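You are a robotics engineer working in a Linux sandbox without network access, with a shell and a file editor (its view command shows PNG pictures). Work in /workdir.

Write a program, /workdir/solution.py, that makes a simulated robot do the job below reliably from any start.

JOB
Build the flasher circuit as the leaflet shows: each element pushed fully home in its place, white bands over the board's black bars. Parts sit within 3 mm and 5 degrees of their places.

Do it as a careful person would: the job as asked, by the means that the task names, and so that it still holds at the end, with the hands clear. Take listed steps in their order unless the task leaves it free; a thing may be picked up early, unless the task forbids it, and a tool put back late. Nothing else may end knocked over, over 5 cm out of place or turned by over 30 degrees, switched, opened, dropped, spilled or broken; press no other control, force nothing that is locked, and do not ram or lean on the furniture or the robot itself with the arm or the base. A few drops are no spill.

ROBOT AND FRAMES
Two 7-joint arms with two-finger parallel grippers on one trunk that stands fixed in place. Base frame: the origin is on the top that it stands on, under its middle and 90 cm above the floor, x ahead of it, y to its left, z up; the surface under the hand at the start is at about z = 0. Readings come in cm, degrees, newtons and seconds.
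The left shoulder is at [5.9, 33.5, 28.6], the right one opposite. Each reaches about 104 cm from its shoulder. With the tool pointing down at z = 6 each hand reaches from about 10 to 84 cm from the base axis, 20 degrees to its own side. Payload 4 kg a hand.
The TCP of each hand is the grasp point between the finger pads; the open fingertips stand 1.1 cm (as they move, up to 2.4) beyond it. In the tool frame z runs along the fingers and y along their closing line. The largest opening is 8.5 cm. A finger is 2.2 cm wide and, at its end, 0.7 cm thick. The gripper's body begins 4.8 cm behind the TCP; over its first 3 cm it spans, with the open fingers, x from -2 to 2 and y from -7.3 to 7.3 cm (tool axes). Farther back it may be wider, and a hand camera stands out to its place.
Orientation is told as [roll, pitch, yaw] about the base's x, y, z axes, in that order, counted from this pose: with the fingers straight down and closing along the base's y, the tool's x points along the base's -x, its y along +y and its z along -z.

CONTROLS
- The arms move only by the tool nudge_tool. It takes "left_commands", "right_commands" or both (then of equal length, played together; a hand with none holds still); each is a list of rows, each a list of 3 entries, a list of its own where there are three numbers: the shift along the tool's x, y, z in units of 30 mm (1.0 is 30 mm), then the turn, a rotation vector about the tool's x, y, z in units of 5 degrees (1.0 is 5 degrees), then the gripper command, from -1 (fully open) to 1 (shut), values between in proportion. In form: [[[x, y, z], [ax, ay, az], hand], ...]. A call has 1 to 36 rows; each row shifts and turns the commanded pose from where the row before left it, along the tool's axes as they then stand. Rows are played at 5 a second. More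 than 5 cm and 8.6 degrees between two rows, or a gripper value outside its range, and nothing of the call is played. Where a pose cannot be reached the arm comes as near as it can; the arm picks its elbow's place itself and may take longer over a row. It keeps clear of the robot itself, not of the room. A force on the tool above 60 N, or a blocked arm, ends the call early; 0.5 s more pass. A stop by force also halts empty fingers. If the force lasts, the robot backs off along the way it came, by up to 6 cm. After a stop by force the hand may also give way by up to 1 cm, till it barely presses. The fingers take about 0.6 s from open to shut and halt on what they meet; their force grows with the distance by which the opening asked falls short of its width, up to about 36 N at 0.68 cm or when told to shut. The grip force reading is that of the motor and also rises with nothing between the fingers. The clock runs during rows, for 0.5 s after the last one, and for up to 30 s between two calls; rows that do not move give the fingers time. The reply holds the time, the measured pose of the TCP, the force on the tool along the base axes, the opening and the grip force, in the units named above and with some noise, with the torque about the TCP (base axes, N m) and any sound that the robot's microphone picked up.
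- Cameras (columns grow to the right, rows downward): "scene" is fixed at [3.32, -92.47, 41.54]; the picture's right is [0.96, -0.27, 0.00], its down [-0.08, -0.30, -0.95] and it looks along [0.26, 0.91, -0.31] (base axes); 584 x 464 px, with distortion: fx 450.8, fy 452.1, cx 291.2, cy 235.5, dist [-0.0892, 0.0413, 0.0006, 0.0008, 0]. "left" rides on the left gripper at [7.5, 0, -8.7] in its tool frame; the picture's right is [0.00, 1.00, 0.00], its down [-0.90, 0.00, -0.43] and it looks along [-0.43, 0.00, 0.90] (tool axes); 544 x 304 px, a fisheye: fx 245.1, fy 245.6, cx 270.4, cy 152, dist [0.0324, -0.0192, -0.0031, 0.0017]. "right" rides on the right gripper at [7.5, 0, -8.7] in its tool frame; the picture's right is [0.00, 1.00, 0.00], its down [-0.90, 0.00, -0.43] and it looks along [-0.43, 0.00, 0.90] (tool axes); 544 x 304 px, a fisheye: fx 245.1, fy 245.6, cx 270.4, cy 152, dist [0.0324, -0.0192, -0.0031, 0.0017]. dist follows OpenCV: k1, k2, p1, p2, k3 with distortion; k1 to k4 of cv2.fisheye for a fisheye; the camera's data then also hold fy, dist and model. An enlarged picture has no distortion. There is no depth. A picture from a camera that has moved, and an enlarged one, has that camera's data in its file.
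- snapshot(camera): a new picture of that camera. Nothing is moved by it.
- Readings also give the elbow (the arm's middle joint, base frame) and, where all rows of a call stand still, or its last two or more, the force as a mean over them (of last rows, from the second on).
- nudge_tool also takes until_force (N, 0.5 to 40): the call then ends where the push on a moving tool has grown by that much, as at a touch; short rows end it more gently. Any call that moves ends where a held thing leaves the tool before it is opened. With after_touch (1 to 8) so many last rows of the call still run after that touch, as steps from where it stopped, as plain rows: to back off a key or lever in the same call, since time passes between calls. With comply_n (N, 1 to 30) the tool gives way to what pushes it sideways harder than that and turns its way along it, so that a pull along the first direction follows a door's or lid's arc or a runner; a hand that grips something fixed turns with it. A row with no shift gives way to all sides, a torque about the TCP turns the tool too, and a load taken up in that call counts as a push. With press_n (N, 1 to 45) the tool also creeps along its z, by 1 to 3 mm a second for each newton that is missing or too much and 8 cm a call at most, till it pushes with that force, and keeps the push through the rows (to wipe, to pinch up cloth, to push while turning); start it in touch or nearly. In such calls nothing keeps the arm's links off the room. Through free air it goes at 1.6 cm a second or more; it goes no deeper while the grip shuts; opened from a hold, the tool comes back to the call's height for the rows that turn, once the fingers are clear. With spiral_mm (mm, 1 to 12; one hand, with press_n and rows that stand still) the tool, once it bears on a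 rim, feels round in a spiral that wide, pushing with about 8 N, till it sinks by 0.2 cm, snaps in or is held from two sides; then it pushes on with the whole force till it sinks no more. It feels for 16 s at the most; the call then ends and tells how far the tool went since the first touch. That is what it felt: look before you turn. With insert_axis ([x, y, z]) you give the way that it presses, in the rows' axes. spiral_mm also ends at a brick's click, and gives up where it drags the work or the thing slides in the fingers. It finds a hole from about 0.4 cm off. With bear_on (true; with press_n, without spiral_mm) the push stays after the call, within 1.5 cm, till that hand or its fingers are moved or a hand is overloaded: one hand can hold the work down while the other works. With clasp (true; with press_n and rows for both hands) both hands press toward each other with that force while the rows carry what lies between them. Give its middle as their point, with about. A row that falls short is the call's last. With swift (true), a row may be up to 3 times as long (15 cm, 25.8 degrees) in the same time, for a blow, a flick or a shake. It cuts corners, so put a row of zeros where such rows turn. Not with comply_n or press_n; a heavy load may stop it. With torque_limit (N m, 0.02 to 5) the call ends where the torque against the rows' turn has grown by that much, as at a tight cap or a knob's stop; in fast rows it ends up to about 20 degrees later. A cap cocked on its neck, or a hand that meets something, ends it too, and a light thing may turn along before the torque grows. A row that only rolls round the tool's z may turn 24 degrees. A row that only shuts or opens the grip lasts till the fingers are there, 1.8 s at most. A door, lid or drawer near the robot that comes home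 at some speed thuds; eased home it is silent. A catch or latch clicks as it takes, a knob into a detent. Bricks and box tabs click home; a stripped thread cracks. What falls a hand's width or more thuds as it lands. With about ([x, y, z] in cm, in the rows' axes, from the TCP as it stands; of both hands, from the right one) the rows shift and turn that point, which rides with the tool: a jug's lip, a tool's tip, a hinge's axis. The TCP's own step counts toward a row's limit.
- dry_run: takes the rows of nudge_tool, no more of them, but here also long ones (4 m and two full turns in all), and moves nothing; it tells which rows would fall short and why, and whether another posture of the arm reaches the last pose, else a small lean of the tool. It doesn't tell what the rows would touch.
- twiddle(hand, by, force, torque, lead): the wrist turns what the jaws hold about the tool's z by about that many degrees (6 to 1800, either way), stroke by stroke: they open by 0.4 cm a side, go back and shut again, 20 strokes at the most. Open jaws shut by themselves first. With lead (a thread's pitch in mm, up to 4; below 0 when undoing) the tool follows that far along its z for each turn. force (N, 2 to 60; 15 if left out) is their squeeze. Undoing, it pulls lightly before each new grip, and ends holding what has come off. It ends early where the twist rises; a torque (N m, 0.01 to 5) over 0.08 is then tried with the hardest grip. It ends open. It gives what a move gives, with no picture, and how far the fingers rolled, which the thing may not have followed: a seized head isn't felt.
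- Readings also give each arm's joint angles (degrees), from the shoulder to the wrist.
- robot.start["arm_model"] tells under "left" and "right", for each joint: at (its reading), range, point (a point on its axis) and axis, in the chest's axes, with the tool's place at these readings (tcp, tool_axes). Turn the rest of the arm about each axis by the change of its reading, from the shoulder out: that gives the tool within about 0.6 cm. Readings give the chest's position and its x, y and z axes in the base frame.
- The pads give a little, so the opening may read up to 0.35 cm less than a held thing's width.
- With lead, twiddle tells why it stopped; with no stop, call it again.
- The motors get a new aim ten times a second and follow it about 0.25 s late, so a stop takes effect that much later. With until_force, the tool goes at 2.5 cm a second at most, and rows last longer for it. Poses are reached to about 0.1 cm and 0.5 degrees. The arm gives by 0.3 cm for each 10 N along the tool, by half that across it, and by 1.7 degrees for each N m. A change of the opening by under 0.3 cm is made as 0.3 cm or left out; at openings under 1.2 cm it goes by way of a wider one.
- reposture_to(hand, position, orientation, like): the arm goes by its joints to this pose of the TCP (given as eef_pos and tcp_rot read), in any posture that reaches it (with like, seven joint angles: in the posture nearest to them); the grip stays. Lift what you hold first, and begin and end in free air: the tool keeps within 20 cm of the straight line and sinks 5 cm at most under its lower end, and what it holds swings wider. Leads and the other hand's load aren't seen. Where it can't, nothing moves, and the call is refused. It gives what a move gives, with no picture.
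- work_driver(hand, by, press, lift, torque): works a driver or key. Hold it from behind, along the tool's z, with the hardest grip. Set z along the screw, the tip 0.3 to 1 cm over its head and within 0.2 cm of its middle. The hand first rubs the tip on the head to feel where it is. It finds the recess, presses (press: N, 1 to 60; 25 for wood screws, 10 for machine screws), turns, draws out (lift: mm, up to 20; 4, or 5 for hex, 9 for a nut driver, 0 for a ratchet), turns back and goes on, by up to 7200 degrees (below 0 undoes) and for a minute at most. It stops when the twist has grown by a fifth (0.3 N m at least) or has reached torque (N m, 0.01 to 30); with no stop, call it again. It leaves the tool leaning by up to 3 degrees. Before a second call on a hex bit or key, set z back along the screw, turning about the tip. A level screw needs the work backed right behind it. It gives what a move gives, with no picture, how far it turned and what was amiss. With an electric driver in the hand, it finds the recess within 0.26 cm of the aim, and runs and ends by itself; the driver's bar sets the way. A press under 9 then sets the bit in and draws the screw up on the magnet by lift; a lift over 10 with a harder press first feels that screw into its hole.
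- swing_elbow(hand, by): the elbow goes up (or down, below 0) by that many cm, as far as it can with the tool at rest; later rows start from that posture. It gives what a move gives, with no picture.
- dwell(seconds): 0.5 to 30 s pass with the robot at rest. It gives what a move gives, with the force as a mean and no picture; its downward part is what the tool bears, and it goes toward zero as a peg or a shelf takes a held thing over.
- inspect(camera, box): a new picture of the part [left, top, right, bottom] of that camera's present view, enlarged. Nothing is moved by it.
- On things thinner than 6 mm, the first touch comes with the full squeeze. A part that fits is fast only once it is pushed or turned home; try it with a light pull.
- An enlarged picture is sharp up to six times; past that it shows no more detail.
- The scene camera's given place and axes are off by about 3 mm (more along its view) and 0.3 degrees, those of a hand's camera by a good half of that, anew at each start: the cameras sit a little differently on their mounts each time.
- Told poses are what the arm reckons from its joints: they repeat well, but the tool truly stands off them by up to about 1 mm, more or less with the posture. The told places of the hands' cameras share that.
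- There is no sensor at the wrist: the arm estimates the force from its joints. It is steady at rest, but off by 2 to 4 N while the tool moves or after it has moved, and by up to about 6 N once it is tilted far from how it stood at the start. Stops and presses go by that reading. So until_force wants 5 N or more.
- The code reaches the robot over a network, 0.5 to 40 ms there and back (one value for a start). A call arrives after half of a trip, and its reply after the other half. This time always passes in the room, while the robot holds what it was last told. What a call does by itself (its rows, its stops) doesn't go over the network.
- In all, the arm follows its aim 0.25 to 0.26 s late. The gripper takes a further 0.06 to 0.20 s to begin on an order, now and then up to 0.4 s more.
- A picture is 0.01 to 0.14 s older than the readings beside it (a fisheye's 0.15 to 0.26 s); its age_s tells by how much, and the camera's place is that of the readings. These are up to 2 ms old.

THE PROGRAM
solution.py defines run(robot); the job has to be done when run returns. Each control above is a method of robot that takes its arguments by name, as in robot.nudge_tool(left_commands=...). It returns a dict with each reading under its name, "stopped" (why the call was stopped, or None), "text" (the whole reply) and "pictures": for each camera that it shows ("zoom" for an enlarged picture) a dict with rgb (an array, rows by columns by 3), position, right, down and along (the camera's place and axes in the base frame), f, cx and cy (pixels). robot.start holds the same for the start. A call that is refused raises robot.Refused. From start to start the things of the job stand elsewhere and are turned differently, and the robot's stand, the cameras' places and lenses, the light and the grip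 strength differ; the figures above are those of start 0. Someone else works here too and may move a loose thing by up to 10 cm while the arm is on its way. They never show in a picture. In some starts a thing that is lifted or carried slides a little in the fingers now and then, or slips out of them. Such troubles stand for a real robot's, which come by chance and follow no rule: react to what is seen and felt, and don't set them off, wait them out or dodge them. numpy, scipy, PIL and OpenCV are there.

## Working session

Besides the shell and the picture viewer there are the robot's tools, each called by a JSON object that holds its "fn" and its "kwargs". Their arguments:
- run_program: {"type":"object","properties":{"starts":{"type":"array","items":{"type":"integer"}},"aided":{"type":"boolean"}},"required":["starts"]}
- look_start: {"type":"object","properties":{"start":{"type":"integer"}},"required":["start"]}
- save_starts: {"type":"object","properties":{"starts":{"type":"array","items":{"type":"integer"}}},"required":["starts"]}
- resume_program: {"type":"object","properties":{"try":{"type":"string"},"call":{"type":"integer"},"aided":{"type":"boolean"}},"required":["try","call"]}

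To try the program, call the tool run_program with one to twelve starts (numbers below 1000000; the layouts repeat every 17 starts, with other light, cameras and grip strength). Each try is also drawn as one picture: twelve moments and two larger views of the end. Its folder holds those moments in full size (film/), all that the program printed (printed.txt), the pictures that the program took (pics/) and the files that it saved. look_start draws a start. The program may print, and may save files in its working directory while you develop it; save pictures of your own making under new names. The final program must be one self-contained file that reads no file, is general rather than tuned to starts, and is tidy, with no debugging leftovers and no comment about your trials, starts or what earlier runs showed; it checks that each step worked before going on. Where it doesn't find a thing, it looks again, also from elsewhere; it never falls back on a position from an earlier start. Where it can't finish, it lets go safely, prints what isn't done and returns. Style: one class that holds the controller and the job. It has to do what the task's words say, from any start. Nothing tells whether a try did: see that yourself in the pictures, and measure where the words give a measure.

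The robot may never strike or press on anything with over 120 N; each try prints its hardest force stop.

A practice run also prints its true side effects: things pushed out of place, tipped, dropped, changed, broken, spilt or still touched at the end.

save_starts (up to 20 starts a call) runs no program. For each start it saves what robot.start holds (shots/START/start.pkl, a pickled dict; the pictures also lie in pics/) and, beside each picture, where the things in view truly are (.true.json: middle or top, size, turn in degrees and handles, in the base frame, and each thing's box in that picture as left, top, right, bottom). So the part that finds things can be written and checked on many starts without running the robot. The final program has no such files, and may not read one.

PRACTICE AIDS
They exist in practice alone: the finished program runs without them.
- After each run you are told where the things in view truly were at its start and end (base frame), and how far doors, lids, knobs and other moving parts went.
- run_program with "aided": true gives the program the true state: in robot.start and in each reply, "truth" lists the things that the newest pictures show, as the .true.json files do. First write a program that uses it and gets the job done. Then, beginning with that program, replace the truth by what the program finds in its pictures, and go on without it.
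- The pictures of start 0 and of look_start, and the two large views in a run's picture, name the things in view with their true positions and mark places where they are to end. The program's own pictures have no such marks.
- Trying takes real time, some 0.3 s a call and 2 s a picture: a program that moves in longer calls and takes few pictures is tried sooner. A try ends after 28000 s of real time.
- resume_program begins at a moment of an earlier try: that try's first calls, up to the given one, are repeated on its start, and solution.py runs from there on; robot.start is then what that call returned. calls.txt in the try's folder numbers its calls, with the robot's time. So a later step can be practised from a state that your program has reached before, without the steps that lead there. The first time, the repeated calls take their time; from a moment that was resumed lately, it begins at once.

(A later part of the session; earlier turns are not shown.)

```bash
cd /workdir; grep -v inspect runs/009_start2/log.txt | cut -c1-200;  tail -8 runs/009_start6/log.txt | cut -c1-200
```

```text
  # 1 rep l 0  t3.0 [28.16, 30.25, 23.15] [-1.5, -4.4, -78.2] F [-0.2, -0.2, 2.1] gap 8.52 [-80 -15 -64 126 -20  64 -75] 
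  # 2 rep l 0  t7.1 [29.98, 29.0, 25.99] [0.1, -0.2, 180.0] F [-1.1, 0.6, 0.2] gap 8.52 [-11  -5 -18 120  -2  65  -6] 
  # 3 nud l 2  t8.0 [29.98, 29.01, 25.99] [0.1, -0.2, -180.0] F [-0.9, 0.6, 0.2] gap 8.52 [-11  -5 -18 120  -2  65  -6] 
True
  # 4 nud r 4  t9.3 [38.63, 0.09, 36.04] [-0.1, 11.0, 0.0] F [0.4, 2.0, 0.3] gap 8.52 [ 39  28  -3  62  -6  99 138] 
[[ 1.   -0.    0.   34.81]
 [ 0.    1.    0.   -6.57]
 [ 0.    0.    1.    2.4 ]
 [ 0.    0.    0.    1.  ]]
  # 6 nud r 9  t11.8 [39.41, -9.57, 12.68] [0.0, 5.3, 0.0] F [-0.3, 0.9, -0.2] gap 8.52 [ 31  29  -2 105  -2  50 149] 
  # 8 nud r 14  t15.1 [34.79, -14.77, 12.29] [-0.2, 8.2, -90.0] F [0.6, 0.5, 0.3] gap 8.52 [ 40  19  18 126 -24  35  86] 
  # 10 nud r 15  t18.7 [30.13, -9.54, 12.64] [0.0, 5.5, -179.9] F [1.5, 0.0, 1.6] gap 8.52 [ 87  23  50 127 -24  36 -20] 
  # 12 nud r 9  t21.2 [13.01, -10.57, 32.77] [0.0, 4.6, 180.0] F [-0.6, 0.2, 1.2] gap 8.52 [108 -13  23 113  10  79 -87] 
station right -15 -4 -20 2
  # 15 nud r 7  t23.2 [18.72, -10.57, 30.52] [0.3, 35.3, -179.8] F [0.0, -1.2, 1.3] gap 8.52 [ 108   -7    5  124   36   75 -117] 
station right -15 -4 4 2
  # 18 nud r 27  t29.2 [28.06, -34.54, 30.96] [-0.1, 24.6, -0.1] F [1.9, 0.9, -0.6] gap 8.52 [  50   11   63  105   -4   94 -164] 
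station right -10 -28 -20 2
  # 21 nud r 27  t35.2 [22.57, -34.54, 30.73] [0.1, 29.3, -180.0] F [-1.5, -0.3, 4.2] gap 8.52 [ 90 -51   4 136  32  93 -85] 
station right -10 -28 4 2
  # 24 rep r 0  t37.6 [18.08, -41.02, 37.54] [36.8, 3.7, 149.6] F [-1.7, 0.7, 0.1] gap 8.52 [ 57 -14  26 116  25 109 -65] 
  # 25 rep r 0  t41.5 [42.1, -32.54, 35.94] [0.1, -17.8, 179.9] F [0.0, 0.4, 0.8] gap 8.52 [ -1  20  -3  75   1 103  -1] 
  # 26 nud r 2  t42.4 [42.07, -32.54, 35.97] [0.1, -17.7, 179.9] F [0.1, 0.5, 0.8] gap 8.52 [ -1  20  -3  75   1 103  -1] 
station right 17 -26 -6 2
  # 29 nud r 7  t44.3 [46.37, -32.53, 31.95] [0.1, 12.7, 180.0] F [-0.2, -0.1, 2.0] gap 8.52 [ -2   5  -3 101   1  62  -1] 
station right 17 -26 18 2
  # 32 nud r 8  t46.5 [42.05, -10.59, 35.97] [-0.1, -17.4, -179.9] F [0.0, -0.2, 0.6] gap 8.52 [ 20  28 -11  64  -4 104 -31] 
station right 17 -4 -6 2
  # 35 nud r 7  t48.5 [46.39, -10.56, 31.95] [-0.1, 12.3, 179.9] F [-1.0, 0.8, 0.9] gap 8.52 [ 26  14  -9  89  10  67 -38] 
station right 17 -4 18 2
  # 38 nud r 9  t50.8 [30.01, -28.98, 25.96] [0.1, 0.0, -179.8] F [-0.3, 1.1, 1.5] gap 8.52 [  9  -6   0 121   0  64  -9] 
True
  # 39 nud l 27  t56.8 [39.44, -3.56, 12.63] [0.3, 5.5, 0.1] F [-0.9, -0.9, 1.5] gap 8.52 [ 21  46 -44  86  29  64 110] 
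  # 41 nud l 33  t63.9 [30.19, -3.59, 12.66] [0.3, 5.4, -179.9] F [0.0, -0.8, 0.7] gap 8.52 [ 53  29  -9 106  13  43 -71] 
  # 43 nud l 9  t66.3 [12.99, -2.58, 32.73] [0.0, 4.6, -179.8] F [-1.2, -0.5, 0.8] gap 8.52 [ 68   8 -17  95   7  77 -86] 
station left -15 4 -20 2
  # 46 nud l 27  t72.3 [29.07, -2.66, 35.17] [0.2, -13.4, -0.1] F [-0.7, -0.9, 0.8] gap 8.52 [ 40  14 -34  86  21  79 104] 
station left -15 4 4 2
  # 49 nud l 10  t74.8 [27.97, 25.37, 30.95] [-0.2, 24.6, -0.2] F [-1.2, 0.0, 1.1] gap 8.52 [ -3   9 -17 102  -3  93 166] 
station left -10 32 -20 2
  # 52 nud l 7  t76.8 [33.33, 25.42, 34.31] [0.0, -7.3, -0.1] F [-1.1, -1.9, 0.0] gap 8.52 [ -2  -9 -17 108  -1  74 166] 
station left -10 32 4 2
  # 55 nud l 27  t82.8 [42.01, 23.38, 35.94] [0.1, -17.5, 179.9] F [-0.6, 0.4, -0.1] gap 8.52 [  9  21  -4  74  -3 103 -13] 
station left 17 30 -6 2
  # 58 nud l 7  t84.7 [46.32, 23.36, 31.9] [0.1, 12.5, 179.7] F [0.2, -1.3, 0.4] gap 8.52 [ 12   6  -4  99   4  63 -17] 
station left 17 30 18 2
  # 61 nud l 9  t87.1 [41.94, -2.59, 35.88] [0.0, -17.4, 179.8] F [-0.6, -0.9, 1.2] gap 8.52 [ 34  39 -10  44  -6 110 -44] 
station left 17 4 -6 2
  # 64 nud l 7  t89.0 [46.3, -2.6, 31.9] [0.0, 12.5, 179.8] F [-0.5, -0.8, 1.6] gap 8.52 [ 43  25  -5  73  12  74 -50] 
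station left 17 4 18 2
  # 67 nud l 12  t92.0 [29.96, 28.95, 25.95] [0.1, 0.0, -179.8] F [-0.2, -0.9, 1.2] gap 8.52 [ 14  -6   5 121   0  64 -10] 
True
cpu 1.494243183
[[ 1.    0.    0.   34.71]
 [-0.    1.    0.   -6.47]
 [ 0.    0.    1.    2.4 ]
 [ 0.    0.    0.    1.  ]] {'left': array([ 0.05, -0.  ,  0.  ,  0.  , -0.  , -0.  , -0.  ]), 'right': array([ 0.05, -0.11,  0.09,  0.  , -0.  ,  0.  ,  0.  ])}
cpu 5.113926555
  # 67 nud l 7  t88.8 [29.91, 29.01, 26.0] [0.1, 0.1, -179.9] F [-0.1, -0.1, 0.1] gap 8.51 [ 19  -6   9 122   1  64 -11] 
True
cpu 1.314337697
[[ 1.    0.    0.   34.72]
 [-0.    1.    0.   13.56]
 [ 0.    0.    1.    2.4 ]
 [ 0.    0.    0.    1.  ]] {'left': array([-0.03,  0.06,  0.14,  0.  , -0.  ,  0.  , -0.  ]), 'right': array([-0.13, -0.02,  0.35, -0.  ,  0.  ,  0.  ,  0.  ])}
cpu 5.100617913000001
```

```bash
cd /workdir && ls dev && cat dev/build.sh dev/dbg.py dev/exp1.py && cat dev/p0_head.py
```

```text
__pycache__
boardmeas.py
build.sh
dbg.py
exp1.py
ikpred.py
kin.py
main.py
mini.py
mont.py
mosaic.py
p0_head.py
p1_arm.py
p2_board.py
#!/bin/bash
cd /workdir/dev; cat p[0-9]_*.py | grep -v '^#GLOBALS' > main.py
"""development wrapper: logs every robot call and keeps the views"""
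import sys,time,pickle,re,numpy as np,cv2
cv2.setNumThreads(1)
np.set_printoptions(precision=2,suppress=True,linewidth=200)
LOG=None
def log(*a):
    global LOG
    if LOG is None: LOG=open('log.txt','w',buffering=1)
    print(*a,file=LOG)
class Spy:
    def __init__(s,r): s.r=r; s.start=r.start; s.Refused=r.Refused; s.n=0; s.truth=r.start.get('truth'); s.t0=time.time()
    def __getattr__(s,name):
        f=getattr(s.r,name)
        def call(**kw):
            t=time.time(); s.n+=1
            try: r=f(**kw)
            except s.Refused as e:
                log('  #',s.n,name,'REFUSED',str(e)[:300]); raise
            if r.get('truth'): s.truth=r['truth']
            if name in('nudge_tool','reposture_to'):
                h=kw.get('hand') or ('left' if 'left_commands' in kw else 'right')
                ex=' | '.join(l for l in r['text'].split('\n') if not re.match(r'(left_|right_|time|chest|right joints|left joints)',l))
                opt={k:v for k,v in kw.items() if k not in('hand','position','orientation','like','left_commands','right_commands')}
                log('  #',s.n,name[:3],h[0],len(kw.get(h+'_commands',[])),opt or '','t%.1f'%r['time'],r[h+'_eef_pos'],r[h+'_tcp_rot'],'F',r[h+'_wrist_force'],'gap',r[h+'_finger_gap'],np.round(r[h+'_joint angles']).astype(int),ex[:260])
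            else: log('  #',s.n,name,kw)
            return r
        return call
def strip(v):
    d=dict(vars(v)); d['maps']={}; return d
import sys; sys.path.insert(0,'/workdir/dev')
from main import *
from dbg import *
def run(robot):
    f=Flasher(Spy(robot)); t0=time.process_time()
    log(f.park('left'))
    views=[f.find_board('right')]; log(f.board)
    B=f.board; yaw=np.arctan2(B[1,0],B[0,0])
    def at(u,v,z): return carry(B,np.array([[u,v,z-BOARD[2]]]))[0]
    wide=[[95,0,275,180],[265,0,445,180]]
    for hand,side in (('right',-1),('left',1)):
        for k,(u,v) in enumerate(((-2,3),(0,2),(2,3))):
            views+=f.look(hand,at(u,side*v,22),at(0,side*3,2.4),radius=9,headings=[yaw+np.pi-k*np.pi/2])
        for (eu,ev),tus in (((-15,4),(-20,4)),((-10,28),(-20,4)),((17,26),(-6,18)),((17,4),(-6,18))):
            for tu in tus:
                ev2=side*ev+(4 if side>0 and ev>10 else 0)
                r=f.look(hand,at(eu,ev2,42),at(tu,ev2,0),boxes=wide,headings=[yaw,yaw+np.pi])
                log('station',hand,eu,ev2,tu,len(r)); views+=r
        log(f.park(hand))
    log('cpu',time.process_time()-t0)
    f.calibrate(views); log(f.board,f.mount); log('cpu',time.process_time()-t0)
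    pickle.dump(dict(views=[strip(v) for v in views],board=f.board,mount=f.mount,start={k:v for k,v in robot.start.items()}),open('views.pkl','wb'))
"""Builds the flasher circuit on its plug-in board.

Lengths are in cm and angles in radians unless a name says otherwise. A pose is a 4 x 4 matrix in the base
frame. An element's own frame sits in the middle of its body: x along it, y across it, z from its pins to its
top. The board's frame sits in the middle of its top: x away from the reader, y to the reader's left.
"""
import itertools
import warnings
from types import SimpleNamespace as Record

import cv2
import numpy as np
from scipy import ndimage
from scipy.optimize import least_squares
from scipy.spatial.transform import Rotation

HANDS = ("left", "right")
OTHER = {"left": "right", "right": "left"}
DOWN = np.diag([-1.0, 1.0, -1.0])
UP = np.array([0.0, 0.0, 1.0])
CAMERA_AT = np.array([7.5, 0.0, -8.7])
CAMERA_LEAN = np.radians(25.5)

# The kit. Places are listed in the leaflet's order: kind, x, y and the turn of the element in degrees.
PLACES = [
    ("transistor", -5.0, 8.0, 0), ("transistor", -5.0, -12.2, 0),
    ("capacitor", -0.8, 2.9, 90), ("capacitor", -0.8, -9.1, 90),
    ("yellow resistor", 2.0, 7.05, 0), ("yellow resistor", 2.0, -13.15, 0),
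    ("blue resistor", 6.4, -0.9, 0), ("blue resistor", 6.4, -5.3, 0),
    ("green lamp", 6.4, -13.15, 0), ("red lamp", 6.4, 7.05, 0),
    ("link", -4.2, -0.9, 0), ("link", -4.2, -5.3, 0), ("link", -8.8, 10.8, 90),
    ("switch", 6.4, 13.2, 0), ("diode", 2.0, 13.2, 0), ("fuse", -2.4, 13.2, 0),
]
KINDS = list(dict.fromkeys(place[0] for place in PLACES))
BANDED = ("capacitor", "green lamp", "red lamp", "diode")
JUNCTIONS = [(9.18, 7.05), (9.18, -0.9), (9.18, -5.3), (-0.8, 7.05), (-0.8, -0.9), (-0.8, -5.3),
             (-0.8, -13.15), (-8.8, 7.05)]
BOARD = np.array([21.0, 31.0, 2.4])
HALF = {kind: np.array([1.8, 0.85, 1.25]) for kind in KINDS}
HALF.update({"transistor": np.array([1.8, 1.8, 1.25]), "link": np.array([1.8, 0.85, 0.95])})
PINS = {kind: np.array([[0.95, 0.0], [-0.95, 0.0]]) for kind in KINDS}
PINS["transistor"] = np.array([[0.95, -0.95], [-0.95, -0.95], [0.0, 0.95]])
PIN_LENGTH, PIN_RADIUS, SOCKET_RADIUS, BEVEL = 1.5, 0.2, 0.25, 0.1
#GLOBALS

def pose_of(rotation=None, position=None):
    """A pose, or a stack of poses, from rotation matrices and positions."""
    rotation = np.eye(3) if rotation is None else np.asarray(rotation, float)
    position = np.zeros(3) if position is None else np.asarray(position, float)
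    pose = np.zeros(np.broadcast_shapes(rotation.shape[:-2], position.shape[:-1]) + (4, 4))
    pose[..., :3, :3], pose[..., :3, 3], pose[..., 3, 3] = rotation, position, 1.0
    return pose


def shift(x=0.0, y=0.0, z=0.0):
    return pose_of(position=np.stack(np.broadcast_arrays(x, y, z), -1))


def turn(x=0.0, y=0.0, z=0.0):
    vector = np.stack(np.broadcast_arrays(x, y, z), -1).astype(float)
    return pose_of(Rotation.from_rotvec(vector.reshape(-1, 3)).as_matrix().reshape(vector.shape + (3,)))


def twist(vector):
    """The pose made of a shift and a rotation vector, six numbers along the last axis."""
    parts = np.moveaxis(np.asarray(vector, float), -1, 0)
    return shift(*parts[:3]) @ turn(*parts[3:6])


def inverse(pose):
    back = np.swapaxes(pose[..., :3, :3], -1, -2)
    return pose_of(back, -(back @ pose[..., :3, 3:])[..., 0])


def carry(pose, points):
    """Points (n, 3) of the frame of each pose, told in the outer frame."""
    return points @ np.swapaxes(pose[..., :3, :3], -1, -2) + pose[..., None, :3, 3]


def angle_of(pose):
    return np.arccos(np.clip((np.trace(pose[..., :3, :3], axis1=-2, axis2=-1) - 1) / 2, -1, 1))


def length(vectors):
    return np.sqrt(np.einsum("...i,...i->...", vectors, vectors))


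def unit(vectors):
    return vectors / np.maximum(length(vectors), 1e-9)[..., None]


def between(start, goal, step=4.5, swing=np.radians(8)):
    """Evenly spaced poses on the straight way from start (left out) to goal."""
    move = goal[:3, 3] - start[:3, 3]
    spin = Rotation.from_matrix(start[:3, :3].T @ goal[:3, :3]).as_rotvec()
    count = max(1, int(np.ceil(max(length(move) / step, length(spin) / swing))))
    share = np.arange(1, count + 1)[:, None] / count
    return pose_of(start[:3, :3] @ turn(*(share * spin).T)[:, :3, :3], start[:3, 3] + share * move)


def block(frame, low, high):
    """A box as (pose of its middle, half sizes), from two of its corners in a frame."""
    low, high = np.asarray(low, float), np.asarray(high, float)
    return frame @ shift(*(low + high) / 2), np.abs(high - low) / 2


def corners_of(half):
    return np.array(list(itertools.product((-1, 1), repeat=3))) * half


def distance_to(boxes, points):
    """Signed distance from each point to the nearest of the boxes."""
    nearest = np.full(points.shape[:-1], 99.0)
    for pose, half in boxes:
        over = np.abs((points - pose[:3, 3]) @ pose[:3, :3]) - half
        worst = np.maximum(np.maximum(over[..., 0], over[..., 1]), over[..., 2])
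        nearest = np.minimum(nearest, length(np.maximum(over, 0)) + np.minimum(worst, 0))
    return nearest


def hidden_by(boxes, eye, points):
    """Whether a box stands between the eye and each point."""
    hidden = np.zeros(points.shape[:-1], bool)
    for pose, half in boxes:
        start = (eye - pose[:3, 3]) @ pose[:3, :3]
        way = (points - eye) @ pose[:3, :3] + 1e-9
        middle, spread = -start / way, np.abs(half / way)
        enter, leave = (middle - spread).max(-1), (middle + spread).min(-1)
        hidden |= (enter < leave) & (enter < 1) & (leave > 0)
    return hidden


def sample(image, pixels):
    """Bilinear values of an image at pixel places of any shape."""
    flat = pixels.reshape(-1, 2).astype(np.float32)
    padded = np.concatenate([flat, np.zeros((-len(flat) % 512 or 512, 2), np.float32)]).reshape(-1, 512, 2)
    values = cv2.remap(image, padded, None, cv2.INTER_LINEAR, borderMode=cv2.BORDER_REPLICATE)
    return values.reshape((-1,) + image.shape[2:])[:len(flat)].reshape(pixels.shape[:-1] + image.shape[2:])


class Flasher:
    """The controller of both arms and the job that they do."""

    def __init__(self, robot):
        self.robot = robot
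        self.state = robot.start
        self.random = np.random.default_rng(0)
        self.arm = {hand: self.read_arm(hand) for hand in HANDS}
        self.aim = {hand: self.tool(hand) for hand in HANDS}
        self.grip = {hand: -1.0 for hand in HANDS}
        self.held = {hand: None for hand in HANDS}
        self.mount = {hand: np.zeros(7) for hand in HANDS}
        self.board = None
        self.fixtures = None
        self.slabs = []
        self.parts = []
        self.places = [Record(kind=kind, frame=shift(x, y) @ turn(z=np.radians(spin)), part=None)
                       for kind, x, y, spin in PLACES]
        self.wall = max(46.0, (self.spheres("left", self.joints("left"))[0][0, :, 1] + 7.0).max())
```

```bash
cd /workdir && cat dev/p1_arm.py
```

```text
    # ---- readings and kinematics ----

    def tool(self, hand):
        rotation = Rotation.from_euler("xyz", self.state[hand + "_tcp_rot"], degrees=True).as_matrix()
        return pose_of(rotation @ DOWN, self.state[hand + "_eef_pos"])

    def joints(self, hand):
        return np.radians(self.state[hand + "_joint angles"])

    def gap(self, hand):
        return self.state[hand + "_finger_gap"]

    def force(self, hand):
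        return np.array(self.state[hand + "_wrist_force"])

    def read_arm(self, hand):
        model = self.state["arm_model"][hand]
        chest = pose_of(np.transpose(self.state["chest axes"]), self.state["chest position"])
        axes = unit(np.array(model["axis"]) @ chest[:3, :3].T)
        cross = np.cross(np.eye(3), axes[:, None])
        tool = pose_of(Rotation.from_matrix(np.transpose(model["tool_axes"])).as_matrix(), model["tcp"])
        low, high = np.radians(model["range"]).T
        return Record(at=np.radians(model["at"]), points=carry(chest, np.array(model["point"])), axes=axes,
                      cross=cross, square=cross @ cross, tool=chest @ tool, low=low, high=high)

    def forward(self, hand, angles):
        """Tool poses, joint places and joint axes for a stack of postures."""
        arm = self.arm[hand]
        change = (np.atleast_2d(angles) - arm.at)[..., None, None]
        turns = np.eye(3) + np.sin(change) * arm.cross + (1 - np.cos(change)) * arm.square
        rotation, offset = np.eye(3), np.zeros((len(turns), 3))
        points, axes = np.empty((2, len(turns), 7, 3))
        for joint in range(7):
            points[:, joint], axes[:, joint] = rotation @ arm.points[joint] + offset, rotation @ arm.axes[joint]
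            rotation = rotation @ turns[:, joint]
            offset = points[:, joint] - rotation @ arm.points[joint]
        return pose_of(rotation, offset) @ arm.tool, points, axes

    def reach(self, hand, goals, angles, rounds, spare=None):
        """Postures that reach the goals by the least joint motion, and by how much each still misses."""
        arm, angles = self.arm[hand], np.atleast_2d(angles)
        for index in range(rounds + 1):
            tools, points, axes = self.forward(hand, angles)
            spin = Rotation.from_matrix(goals[..., :3, :3] @ np.swapaxes(tools[:, :3, :3], 1, 2)).as_rotvec()
            error = np.hstack([(goals[..., :3, 3] - tools[:, :3, 3]) / 30, spin])
            if index == rounds or np.abs(error).max() < 1e-3:
                break
            lever = np.concatenate([np.cross(axes, tools[:, None, :3, 3] - points) / 30, axes], 2)
            normal = np.swapaxes(lever, 1, 2) @ lever + 1e-3 * np.eye(6)
            step = (lever @ np.linalg.solve(normal, error[..., None]))[..., 0]
            angles = angles + step * np.minimum(1, 0.5 / (np.abs(step).max(1, keepdims=True) + 1e-9))
            if spare is not None:
                angles = np.clip(angles, arm.low + spare, arm.high - spare)
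        return angles, length(error)

    def follow(self, hand, angles, poses):
        """The postures through which rows along these poses take the arm, and whether it can keep to them."""
        arm, angles = self.arm[hand], np.atleast_2d(angles)
        track, fine = [], np.ones(len(angles), bool)
        for pose in poses:
            moved, miss = self.reach(hand, pose, angles, 3)
            fine &= (miss < 4e-3) & (np.abs(moved - angles).max(1) < 0.4)
            fine &= ((moved > arm.low + 0.05) & (moved < arm.high - 0.05)).all(1)
            angles = moved
            track.append(moved)
        return np.stack(track, 1), fine

    # ---- the robot's shape and the room ----

    @staticmethod
    def tip(gap):
        """How far the fingertips stand beyond the TCP."""
        return np.interp(gap, [0, 1.7, 2.5, 3.6, 4.7, 6.4, 8.5], [2.38, 2.4, 2.37, 2.28, 2.14, 1.8, 1.12])

    def hand_boxes(self, gap):
        """The gripper in its tool frame: both pads first, then the rest of the fingers, the body and camera."""
        tip, inner, frame = self.tip(gap), gap / 2, np.eye(4)
        finger = [(1.1, 0.0, 0.73, 3.75, 0.0), (0.8, 0.7, 1.35, 3.9, 0.68), (0.8, 1.3, 1.9, 3.9, 2.0),
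                  (1.5, 0.0, 3.1, 5.4, 3.7), (1.9, -0.3, 3.1 + (3.9 - inner) / 2, 7.3, 5.4)]
        boxes = [block(frame, (-wide, side * (inner + near), tip - back), (wide, side * (inner + far), tip - front))
                 for wide, near, far, back, front in finger for side in (-1, 1)]
        return boxes + [block(frame, low, high) for low, high in (
            ((-2, -7, -9), (2, 7, -4.8)), ((-3.8, -3.8, -14.5), (3.8, 3.8, -7.8)),
            ((-5.6, -2.2, -10.5), (-2, 2.2, -6.5)), ((6.0, -2.2, -12), (10, 2.2, -8.3)))]

    def hand_points(self, gap):
        """Points over the gripper's outside, close together on the fingers."""
        points = []
        for index, (pose, half) in enumerate(self.hand_boxes(gap)):
            counts = np.ceil(2 * half / (0.4 if index < 4 else 0.8 if index < 8 else 1.8)).astype(int) + 1
            grid = np.stack(np.meshgrid(*(np.linspace(-1, 1, n) for n in counts)), -1).reshape(-1, 3)
            outside = (np.abs(grid[:, :2]).max(1) == 1) | (grid[:, 2] == 1)
            points.append(carry(pose, grid[outside] * half))
        return np.vstack(points)

    def spheres(self, hand, angles, gap=None):
        """Balls that cover the arm (the first twelve), the hand and what it holds: middles and radii."""
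        tools, points, _ = self.forward(hand, angles)
        gap = self.gap(hand) if gap is None else gap
        links = [(1, 3, 0.3, 5.5), (1, 3, 0.55, 5.5), (1, 3, 0.8, 6.0), (1, 3, 1.0, 7.0), (3, 5, 0.25, 6.0),
                 (3, 5, 0.5, 5.0), (3, 5, 0.75, 5.0), (3, 5, 1.0, 5.8), (5, 6, 0.35, 4.8), (5, 6, 0.7, 4.4)]
        middles = np.stack([points[:, a] + share * (points[:, b] - points[:, a]) for a, b, share, _ in links], 1)
        balls = [(5.0, -2.2, -16.0, 3.5), (5.0, 2.2, -16.0, 3.5), (0, 0, -14.5, 4.4), (0, 0, -9.5, 4.2),
                 (8.0, 0, -10.0, 2.8), (-4.0, 0, -8.7, 2.8), (0, 0, -6.3, 2.6)]
        for side in (-1, 1):
            inner, tip = side * gap / 2, self.tip(gap)
            balls += [(0, side * 4.9, -6.6, 2.6), (0, inner + side * 1.6, tip - 4.8, 2.1),
                      (0, inner + side * 0.7, tip - 2.6, 1.4), (0, inner + side * 0.5, tip - 0.9, 1.3)]
        part = self.held[hand]
        if part is not None:
            balls += [(*carry(part.in_hand, np.array([[0, 0, -0.5]]))[0], 2.6 + 0.5 * (part.kind == "transistor"))]
        balls = np.array(balls)
        return np.concatenate([middles, carry(tools, balls[:, :3])], 1), np.r_[[link[3] for link in links], balls[:, 3]]

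    @staticmethod
    def part_boxes(kind, pose):
        """An element's body, then its pins."""
        half = HALF[kind]
        return [(pose, half)] + [(pose @ shift(x, y, -half[2] - PIN_LENGTH / 2),
                                  np.array([PIN_RADIUS, PIN_RADIUS, PIN_LENGTH / 2])) for x, y in PINS[kind]]

    def room(self):
        """What stands still: table, wall, the robot's mast and feet, and all that was seen beside the board."""
        frame = np.eye(4)
        boxes = [block(frame, (-99, -199, -9), (199, 199, 0)), block(frame, (-99, self.wall, 0), (199, 199, 199)),
                 block(frame, (-10, -4.2, 0), (5.2, 4.2, 10.5)),
                 block(turn(y=-0.1), (-6, -2.8, 0), (2.5, 2.8, 120)), block(frame, (-99, -199, 0), (-9, 199, 199))]
        for hand, spin in itertools.product(HANDS, (0, np.pi / 4)):
            foot = shift(*self.arm[hand].points[0, :2]) @ turn(z=spin)
            boxes.append(block(foot, (-4.8, -3.5, 0), (4.8, 3.5, 16)))
            boxes.append(block(foot, (-3.5, -4.8, 0), (3.5, 4.8, 16)))
        if self.fixtures is None:
            return boxes + [block(frame, (12, -199, 0), (199, 199, 9)), block(frame, (60, -199, 0), (199, 199, 27))]
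        return boxes + [block(self.board, BOARD * (-0.5, -0.5, -1), BOARD * (0.5, 0.5, 0))] + self.fixtures

    def obstacles(self, near=None, within=20.0, without=None):
        """The room and the elements that are not in a hand, or those of them that come near a point."""
        boxes = self.room()
        for part in self.parts:
            if part is not without and part.pose is not None:
                boxes += self.part_boxes(part.kind, part.pose)
        return boxes if near is None else [box for box in boxes if distance_to([box], near) < within]

    def clearance(self, hand, angles, arm_only=False, other=None):
        """For each posture, how far the arm keeps from the room, from itself and from the other arm."""
        angles = np.atleast_2d(angles)
        middles, radii = self.spheres(hand, angles)
        boxes = self.room() + [(part.pose @ shift(z=-0.6), HALF[part.kind] + (0, 0, 0.9))
                               for part in self.parts if part.pose is not None]
        count = 12 if arm_only else len(radii)
        clear = (distance_to(boxes, middles[:, :count]) - radii[:count]).min(1)
        own = np.concatenate([middles[:, :3], self.arm[hand].points[[1]] - [[0, 0, 0], [0, 0, 8]]
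                              + np.zeros((len(angles), 1, 1))], 1)
        clear = np.minimum(clear, (length(middles[:, 7:, None] - own[:, None]) - radii[7:, None] - 5.5).min((1, 2)))
        others, sizes = self.spheres(OTHER[hand], self.joints(OTHER[hand]) if other is None else other)
        apart = length(middles[:, :, None] - others[:, None]) - radii[:, None] - sizes
        if arm_only:
            apart[:, 12:, 12:] = 99.0
        shoulder = self.arm[OTHER[hand]].points[1] - [[0, 0, 0], [0, 0, 8]]
        beside = length(middles[:, :, None] - shoulder) - radii[:, None] - 6.5
        return np.minimum(clear, np.minimum(apart.min((1, 2)), beside.min((1, 2))))

    # ---- moving ----

    def play(self, hand, poses, rest=0, **options):
        """Rows through the poses, then some that stand still. Tells whether the call ran to its end."""
        rows, last = [], self.aim[hand]
        for pose in poses:
            for step in between(last, pose, 4.9, np.radians(8.5)):
                move = inverse(last) @ step
                spin = Rotation.from_matrix(move[:3, :3]).as_rotvec(degrees=True)
                rows.append([(move[:3, 3] / 3).tolist(), (spin / 5).tolist(), self.grip[hand]])
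                last = step
        rows += [[[0, 0, 0], [0, 0, 0], self.grip[hand]]] * rest
        for first in range(0, len(rows), 36):
            self.state = self.robot.nudge_tool(**{hand + "_commands": rows[first:first + 36]}, **options)
            if self.state["stopped"]:
                break
        miss = inverse(last) @ self.tool(hand)
        done = not self.state["stopped"] and length(miss[:3, 3]) < 2.0 and angle_of(miss) < 0.1
        self.aim[hand] = last if done and "press_n" not in options else self.tool(hand)
        return done

    def line(self, hand, goal, step=4.5, **options):
        return self.play(hand, between(self.aim[hand], goal, step), **options)

    def settle(self, hand, goal, within=0.04, rounds=3):
        """Small corrections until the measured pose is the goal."""
        for _ in range(rounds):
            miss = inverse(self.tool(hand)) @ goal
            if length(miss[:3, 3]) < within and angle_of(miss) < 0.005:
                break
            self.play(hand, [self.aim[hand] @ miss], rest=1)

    def set_gap(self, hand, gap):
        """Opens the fingers to a width; a width of zero shuts them on whatever is there."""
        self.grip[hand] = float(np.clip(1 - gap / 4.25, -1, 1))
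        self.play(hand, [], rest=1)
        if gap > 0 and abs(self.gap(hand) - gap) > 0.35:
            self.play(hand, [], rest=3)

    def repose(self, hand, angles):
        """One move by the joints."""
        goal = self.forward(hand, angles)[0][0]
        with warnings.catch_warnings():
            warnings.simplefilter("ignore")
            orientation = Rotation.from_matrix(goal[:3, :3] @ DOWN).as_euler("xyz", degrees=True)
        try:
            self.state = self.robot.reposture_to(hand=hand, position=goal[:3, 3].tolist(),
                                                 orientation=orientation.tolist(), like=np.degrees(angles).tolist())
        except self.robot.Refused:
            return False
        done = not self.state["stopped"] and length(self.tool(hand)[:3, 3] - goal[:3, 3]) < 1.0
        self.aim[hand] = goal if done else self.tool(hand)
        return done

    def strain(self, hand, angles):
        """How awkward each posture is: elbow swung aside, joints near their ends, far from where the arm is."""
        arm = self.arm[hand]
        spare = np.minimum(angles - arm.low, arm.high - angles)
        odd = 0.8 * angles[:, 2] ** 2 + 3 * np.minimum(angles[:, 1] + 0.15, 0) ** 2
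        odd += 4 * np.minimum(angles[:, 5] - 0.3, 0) ** 2 + 6 * (np.minimum(spare - 0.3, 0) ** 2).sum(1)
        return odd + 0.35 * np.abs(angles - self.joints(hand)).max(1)

    def seeds(self, hand, count):
        """Postures from which to search: the present one, then common ones."""
        spread = self.random.normal(size=(count, 7)) * (0.6, 0.2, 0.5, 0.2, 0.6, 0.3, 0)
        common = np.radians([20, 25, 0, 95, 0, 65, 0]) + spread
        common[:, 6] = np.linspace(-2.4, 2.4, count)
        common[0] = self.joints(hand)
        return common

    def postures(self, hand, goal, then=(), close=False, count=24):
        """Good postures at a goal from which rows along the poses in then can be played, the best first."""
        angles, miss = self.reach(hand, goal, self.seeds(hand, count), 25, spare=0.1)
        angles = angles[miss < 3e-3]
        if len(angles):
            clear = self.clearance(hand, angles, arm_only=close)
            cost = self.strain(hand, angles) + 0.3 * np.maximum(3 - clear, 0)
            angles = angles[np.argsort(cost)][clear[np.argsort(cost)] > 0.6]
        return angles[self.can_go_on(hand, angles, then)] if len(angles) else angles

    def can_go_on(self, hand, angles, then):
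        if not len(then):
            return np.ones(len(angles), bool)
        track, fine = self.follow(hand, angles, then)
        clear = self.clearance(hand, track.reshape(-1, 7), arm_only=True).reshape(track.shape[:2])
        return fine & (clear.min(1) > 0.4)

    def passable(self, hand, track):
        """Whether postures along a way keep clear, or at its ends at least as clear as the ends themselves."""
        clear = self.clearance(hand, track.reshape(-1, 7)).reshape(track.shape[:-1])
        ramp = np.linspace(0, 4, clear.shape[-1])
        needed = np.minimum(1.2, np.minimum(clear[..., :1] - 0.3 + ramp, clear[..., -1:] - 0.3 + ramp[::-1]))
        return (clear > needed).all(-1)

    def ways(self, hand, goal):
        """Ways by the joints to a posture, as lists of the postures at their bends."""
        start = self.joints(hand)
        steps = int(np.abs(goal - start).max() / 0.12) + 6
        if self.passable(hand, np.linspace(start, goal, steps)):
            yield [start, goal]
        arm = self.arm[hand]
        for spread in (0.2, 0.4, 0.7):
            share = self.random.uniform(0.2, 0.8, (40, 1))
            bends = start + share * (goal - start) + self.random.normal(size=(40, 7)) * spread
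            bends[:, 1] -= spread / 2
            bends = np.clip(bends, arm.low + 0.15, arm.high - 0.15)
            bends = bends[self.clearance(hand, bends) > 2.5]
            for bend in bends[np.argsort(np.abs(bends - start).max(1) + np.abs(bends - goal).max(1))][:12]:
                if self.passable(hand, np.vstack([np.linspace(start, bend, steps), np.linspace(bend, goal, steps)])):
                    yield [start, bend, goal]

    def rows_for(self, hand, way, goal, then):
        """Poses along a way, if rows through them leave the arm clear and in nearly the planned posture."""
        dense = np.vstack([np.linspace(a, b, 80) for a, b in zip(way, way[1:])])
        tools = self.forward(hand, dense)[0]
        moves = inverse(tools[:-1]) @ tools[1:]
        paces = np.maximum(length(moves[:, :3, 3]) / 4.2, angle_of(moves) / np.radians(7.5))
        gone = np.r_[0, np.cumsum(np.maximum(paces, np.abs(np.diff(dense, axis=0)).max(1) / 0.2))]
        marks = np.linspace(0, gone[-1], int(gone[-1]) + 2)[1:]
        poses = self.forward(hand, np.stack([np.interp(marks, gone, column) for column in dense.T], 1))[0]
        poses[-1] = goal
        track, fine = self.follow(hand, way[0], poses)
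        end = track[:, -1]
        if fine[0] and self.strain(hand, end)[0] < self.strain(hand, way[-1][None])[0] + 0.5:
            if self.clearance(hand, end, arm_only=True)[0] > 0.6 and self.can_go_on(hand, end, then)[0]:
                if self.passable(hand, np.vstack([way[0], track[0]])):
                    return poses
        return None

    def travel(self, hand, goal, then=(), postures=None):
        """Takes the tool through free air to a goal. Tells whether it got there."""
        postures = self.postures(hand, goal, then) if postures is None else postures
        carried = self.held[hand] is not None
        for angles in postures[:4]:
            for way in itertools.islice(self.ways(hand, angles), 2):
                poses = self.rows_for(hand, way, goal, then)
                if poses is not None:
                    arrived = self.play(hand, poses, rest=2)
                else:
                    stops = [stop for a, b in zip(way, way[1:])
                             for stop in np.linspace(a, b, int(np.abs(b - a).max() / 1.6) + 2)[1:]]
                    arrived = all(self.repose(hand, stop) for stop in stops) and self.play(hand, [goal], rest=1)
                if arrived and length(self.tool(hand)[:3, 3] - goal[:3, 3]) < 0.5:
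                    return True
                if carried and self.gap(hand) < 0.8:
                    return False
                if np.abs(self.joints(hand) - way[0]).max() > 0.02:
                    break
        return False

    def park(self, hand):
        """Takes a hand up and to its own side."""
        side = 1 if hand == "left" else -1
        for x, y, z, spin in ((30, 29, 26, np.pi), (34, 22, 32, np.pi), (30, 29, 34, np.pi / 2)):
            if self.travel(hand, shift(x, side * y, z) @ turn(z=spin) @ pose_of(DOWN)):
                return True
        return False
```

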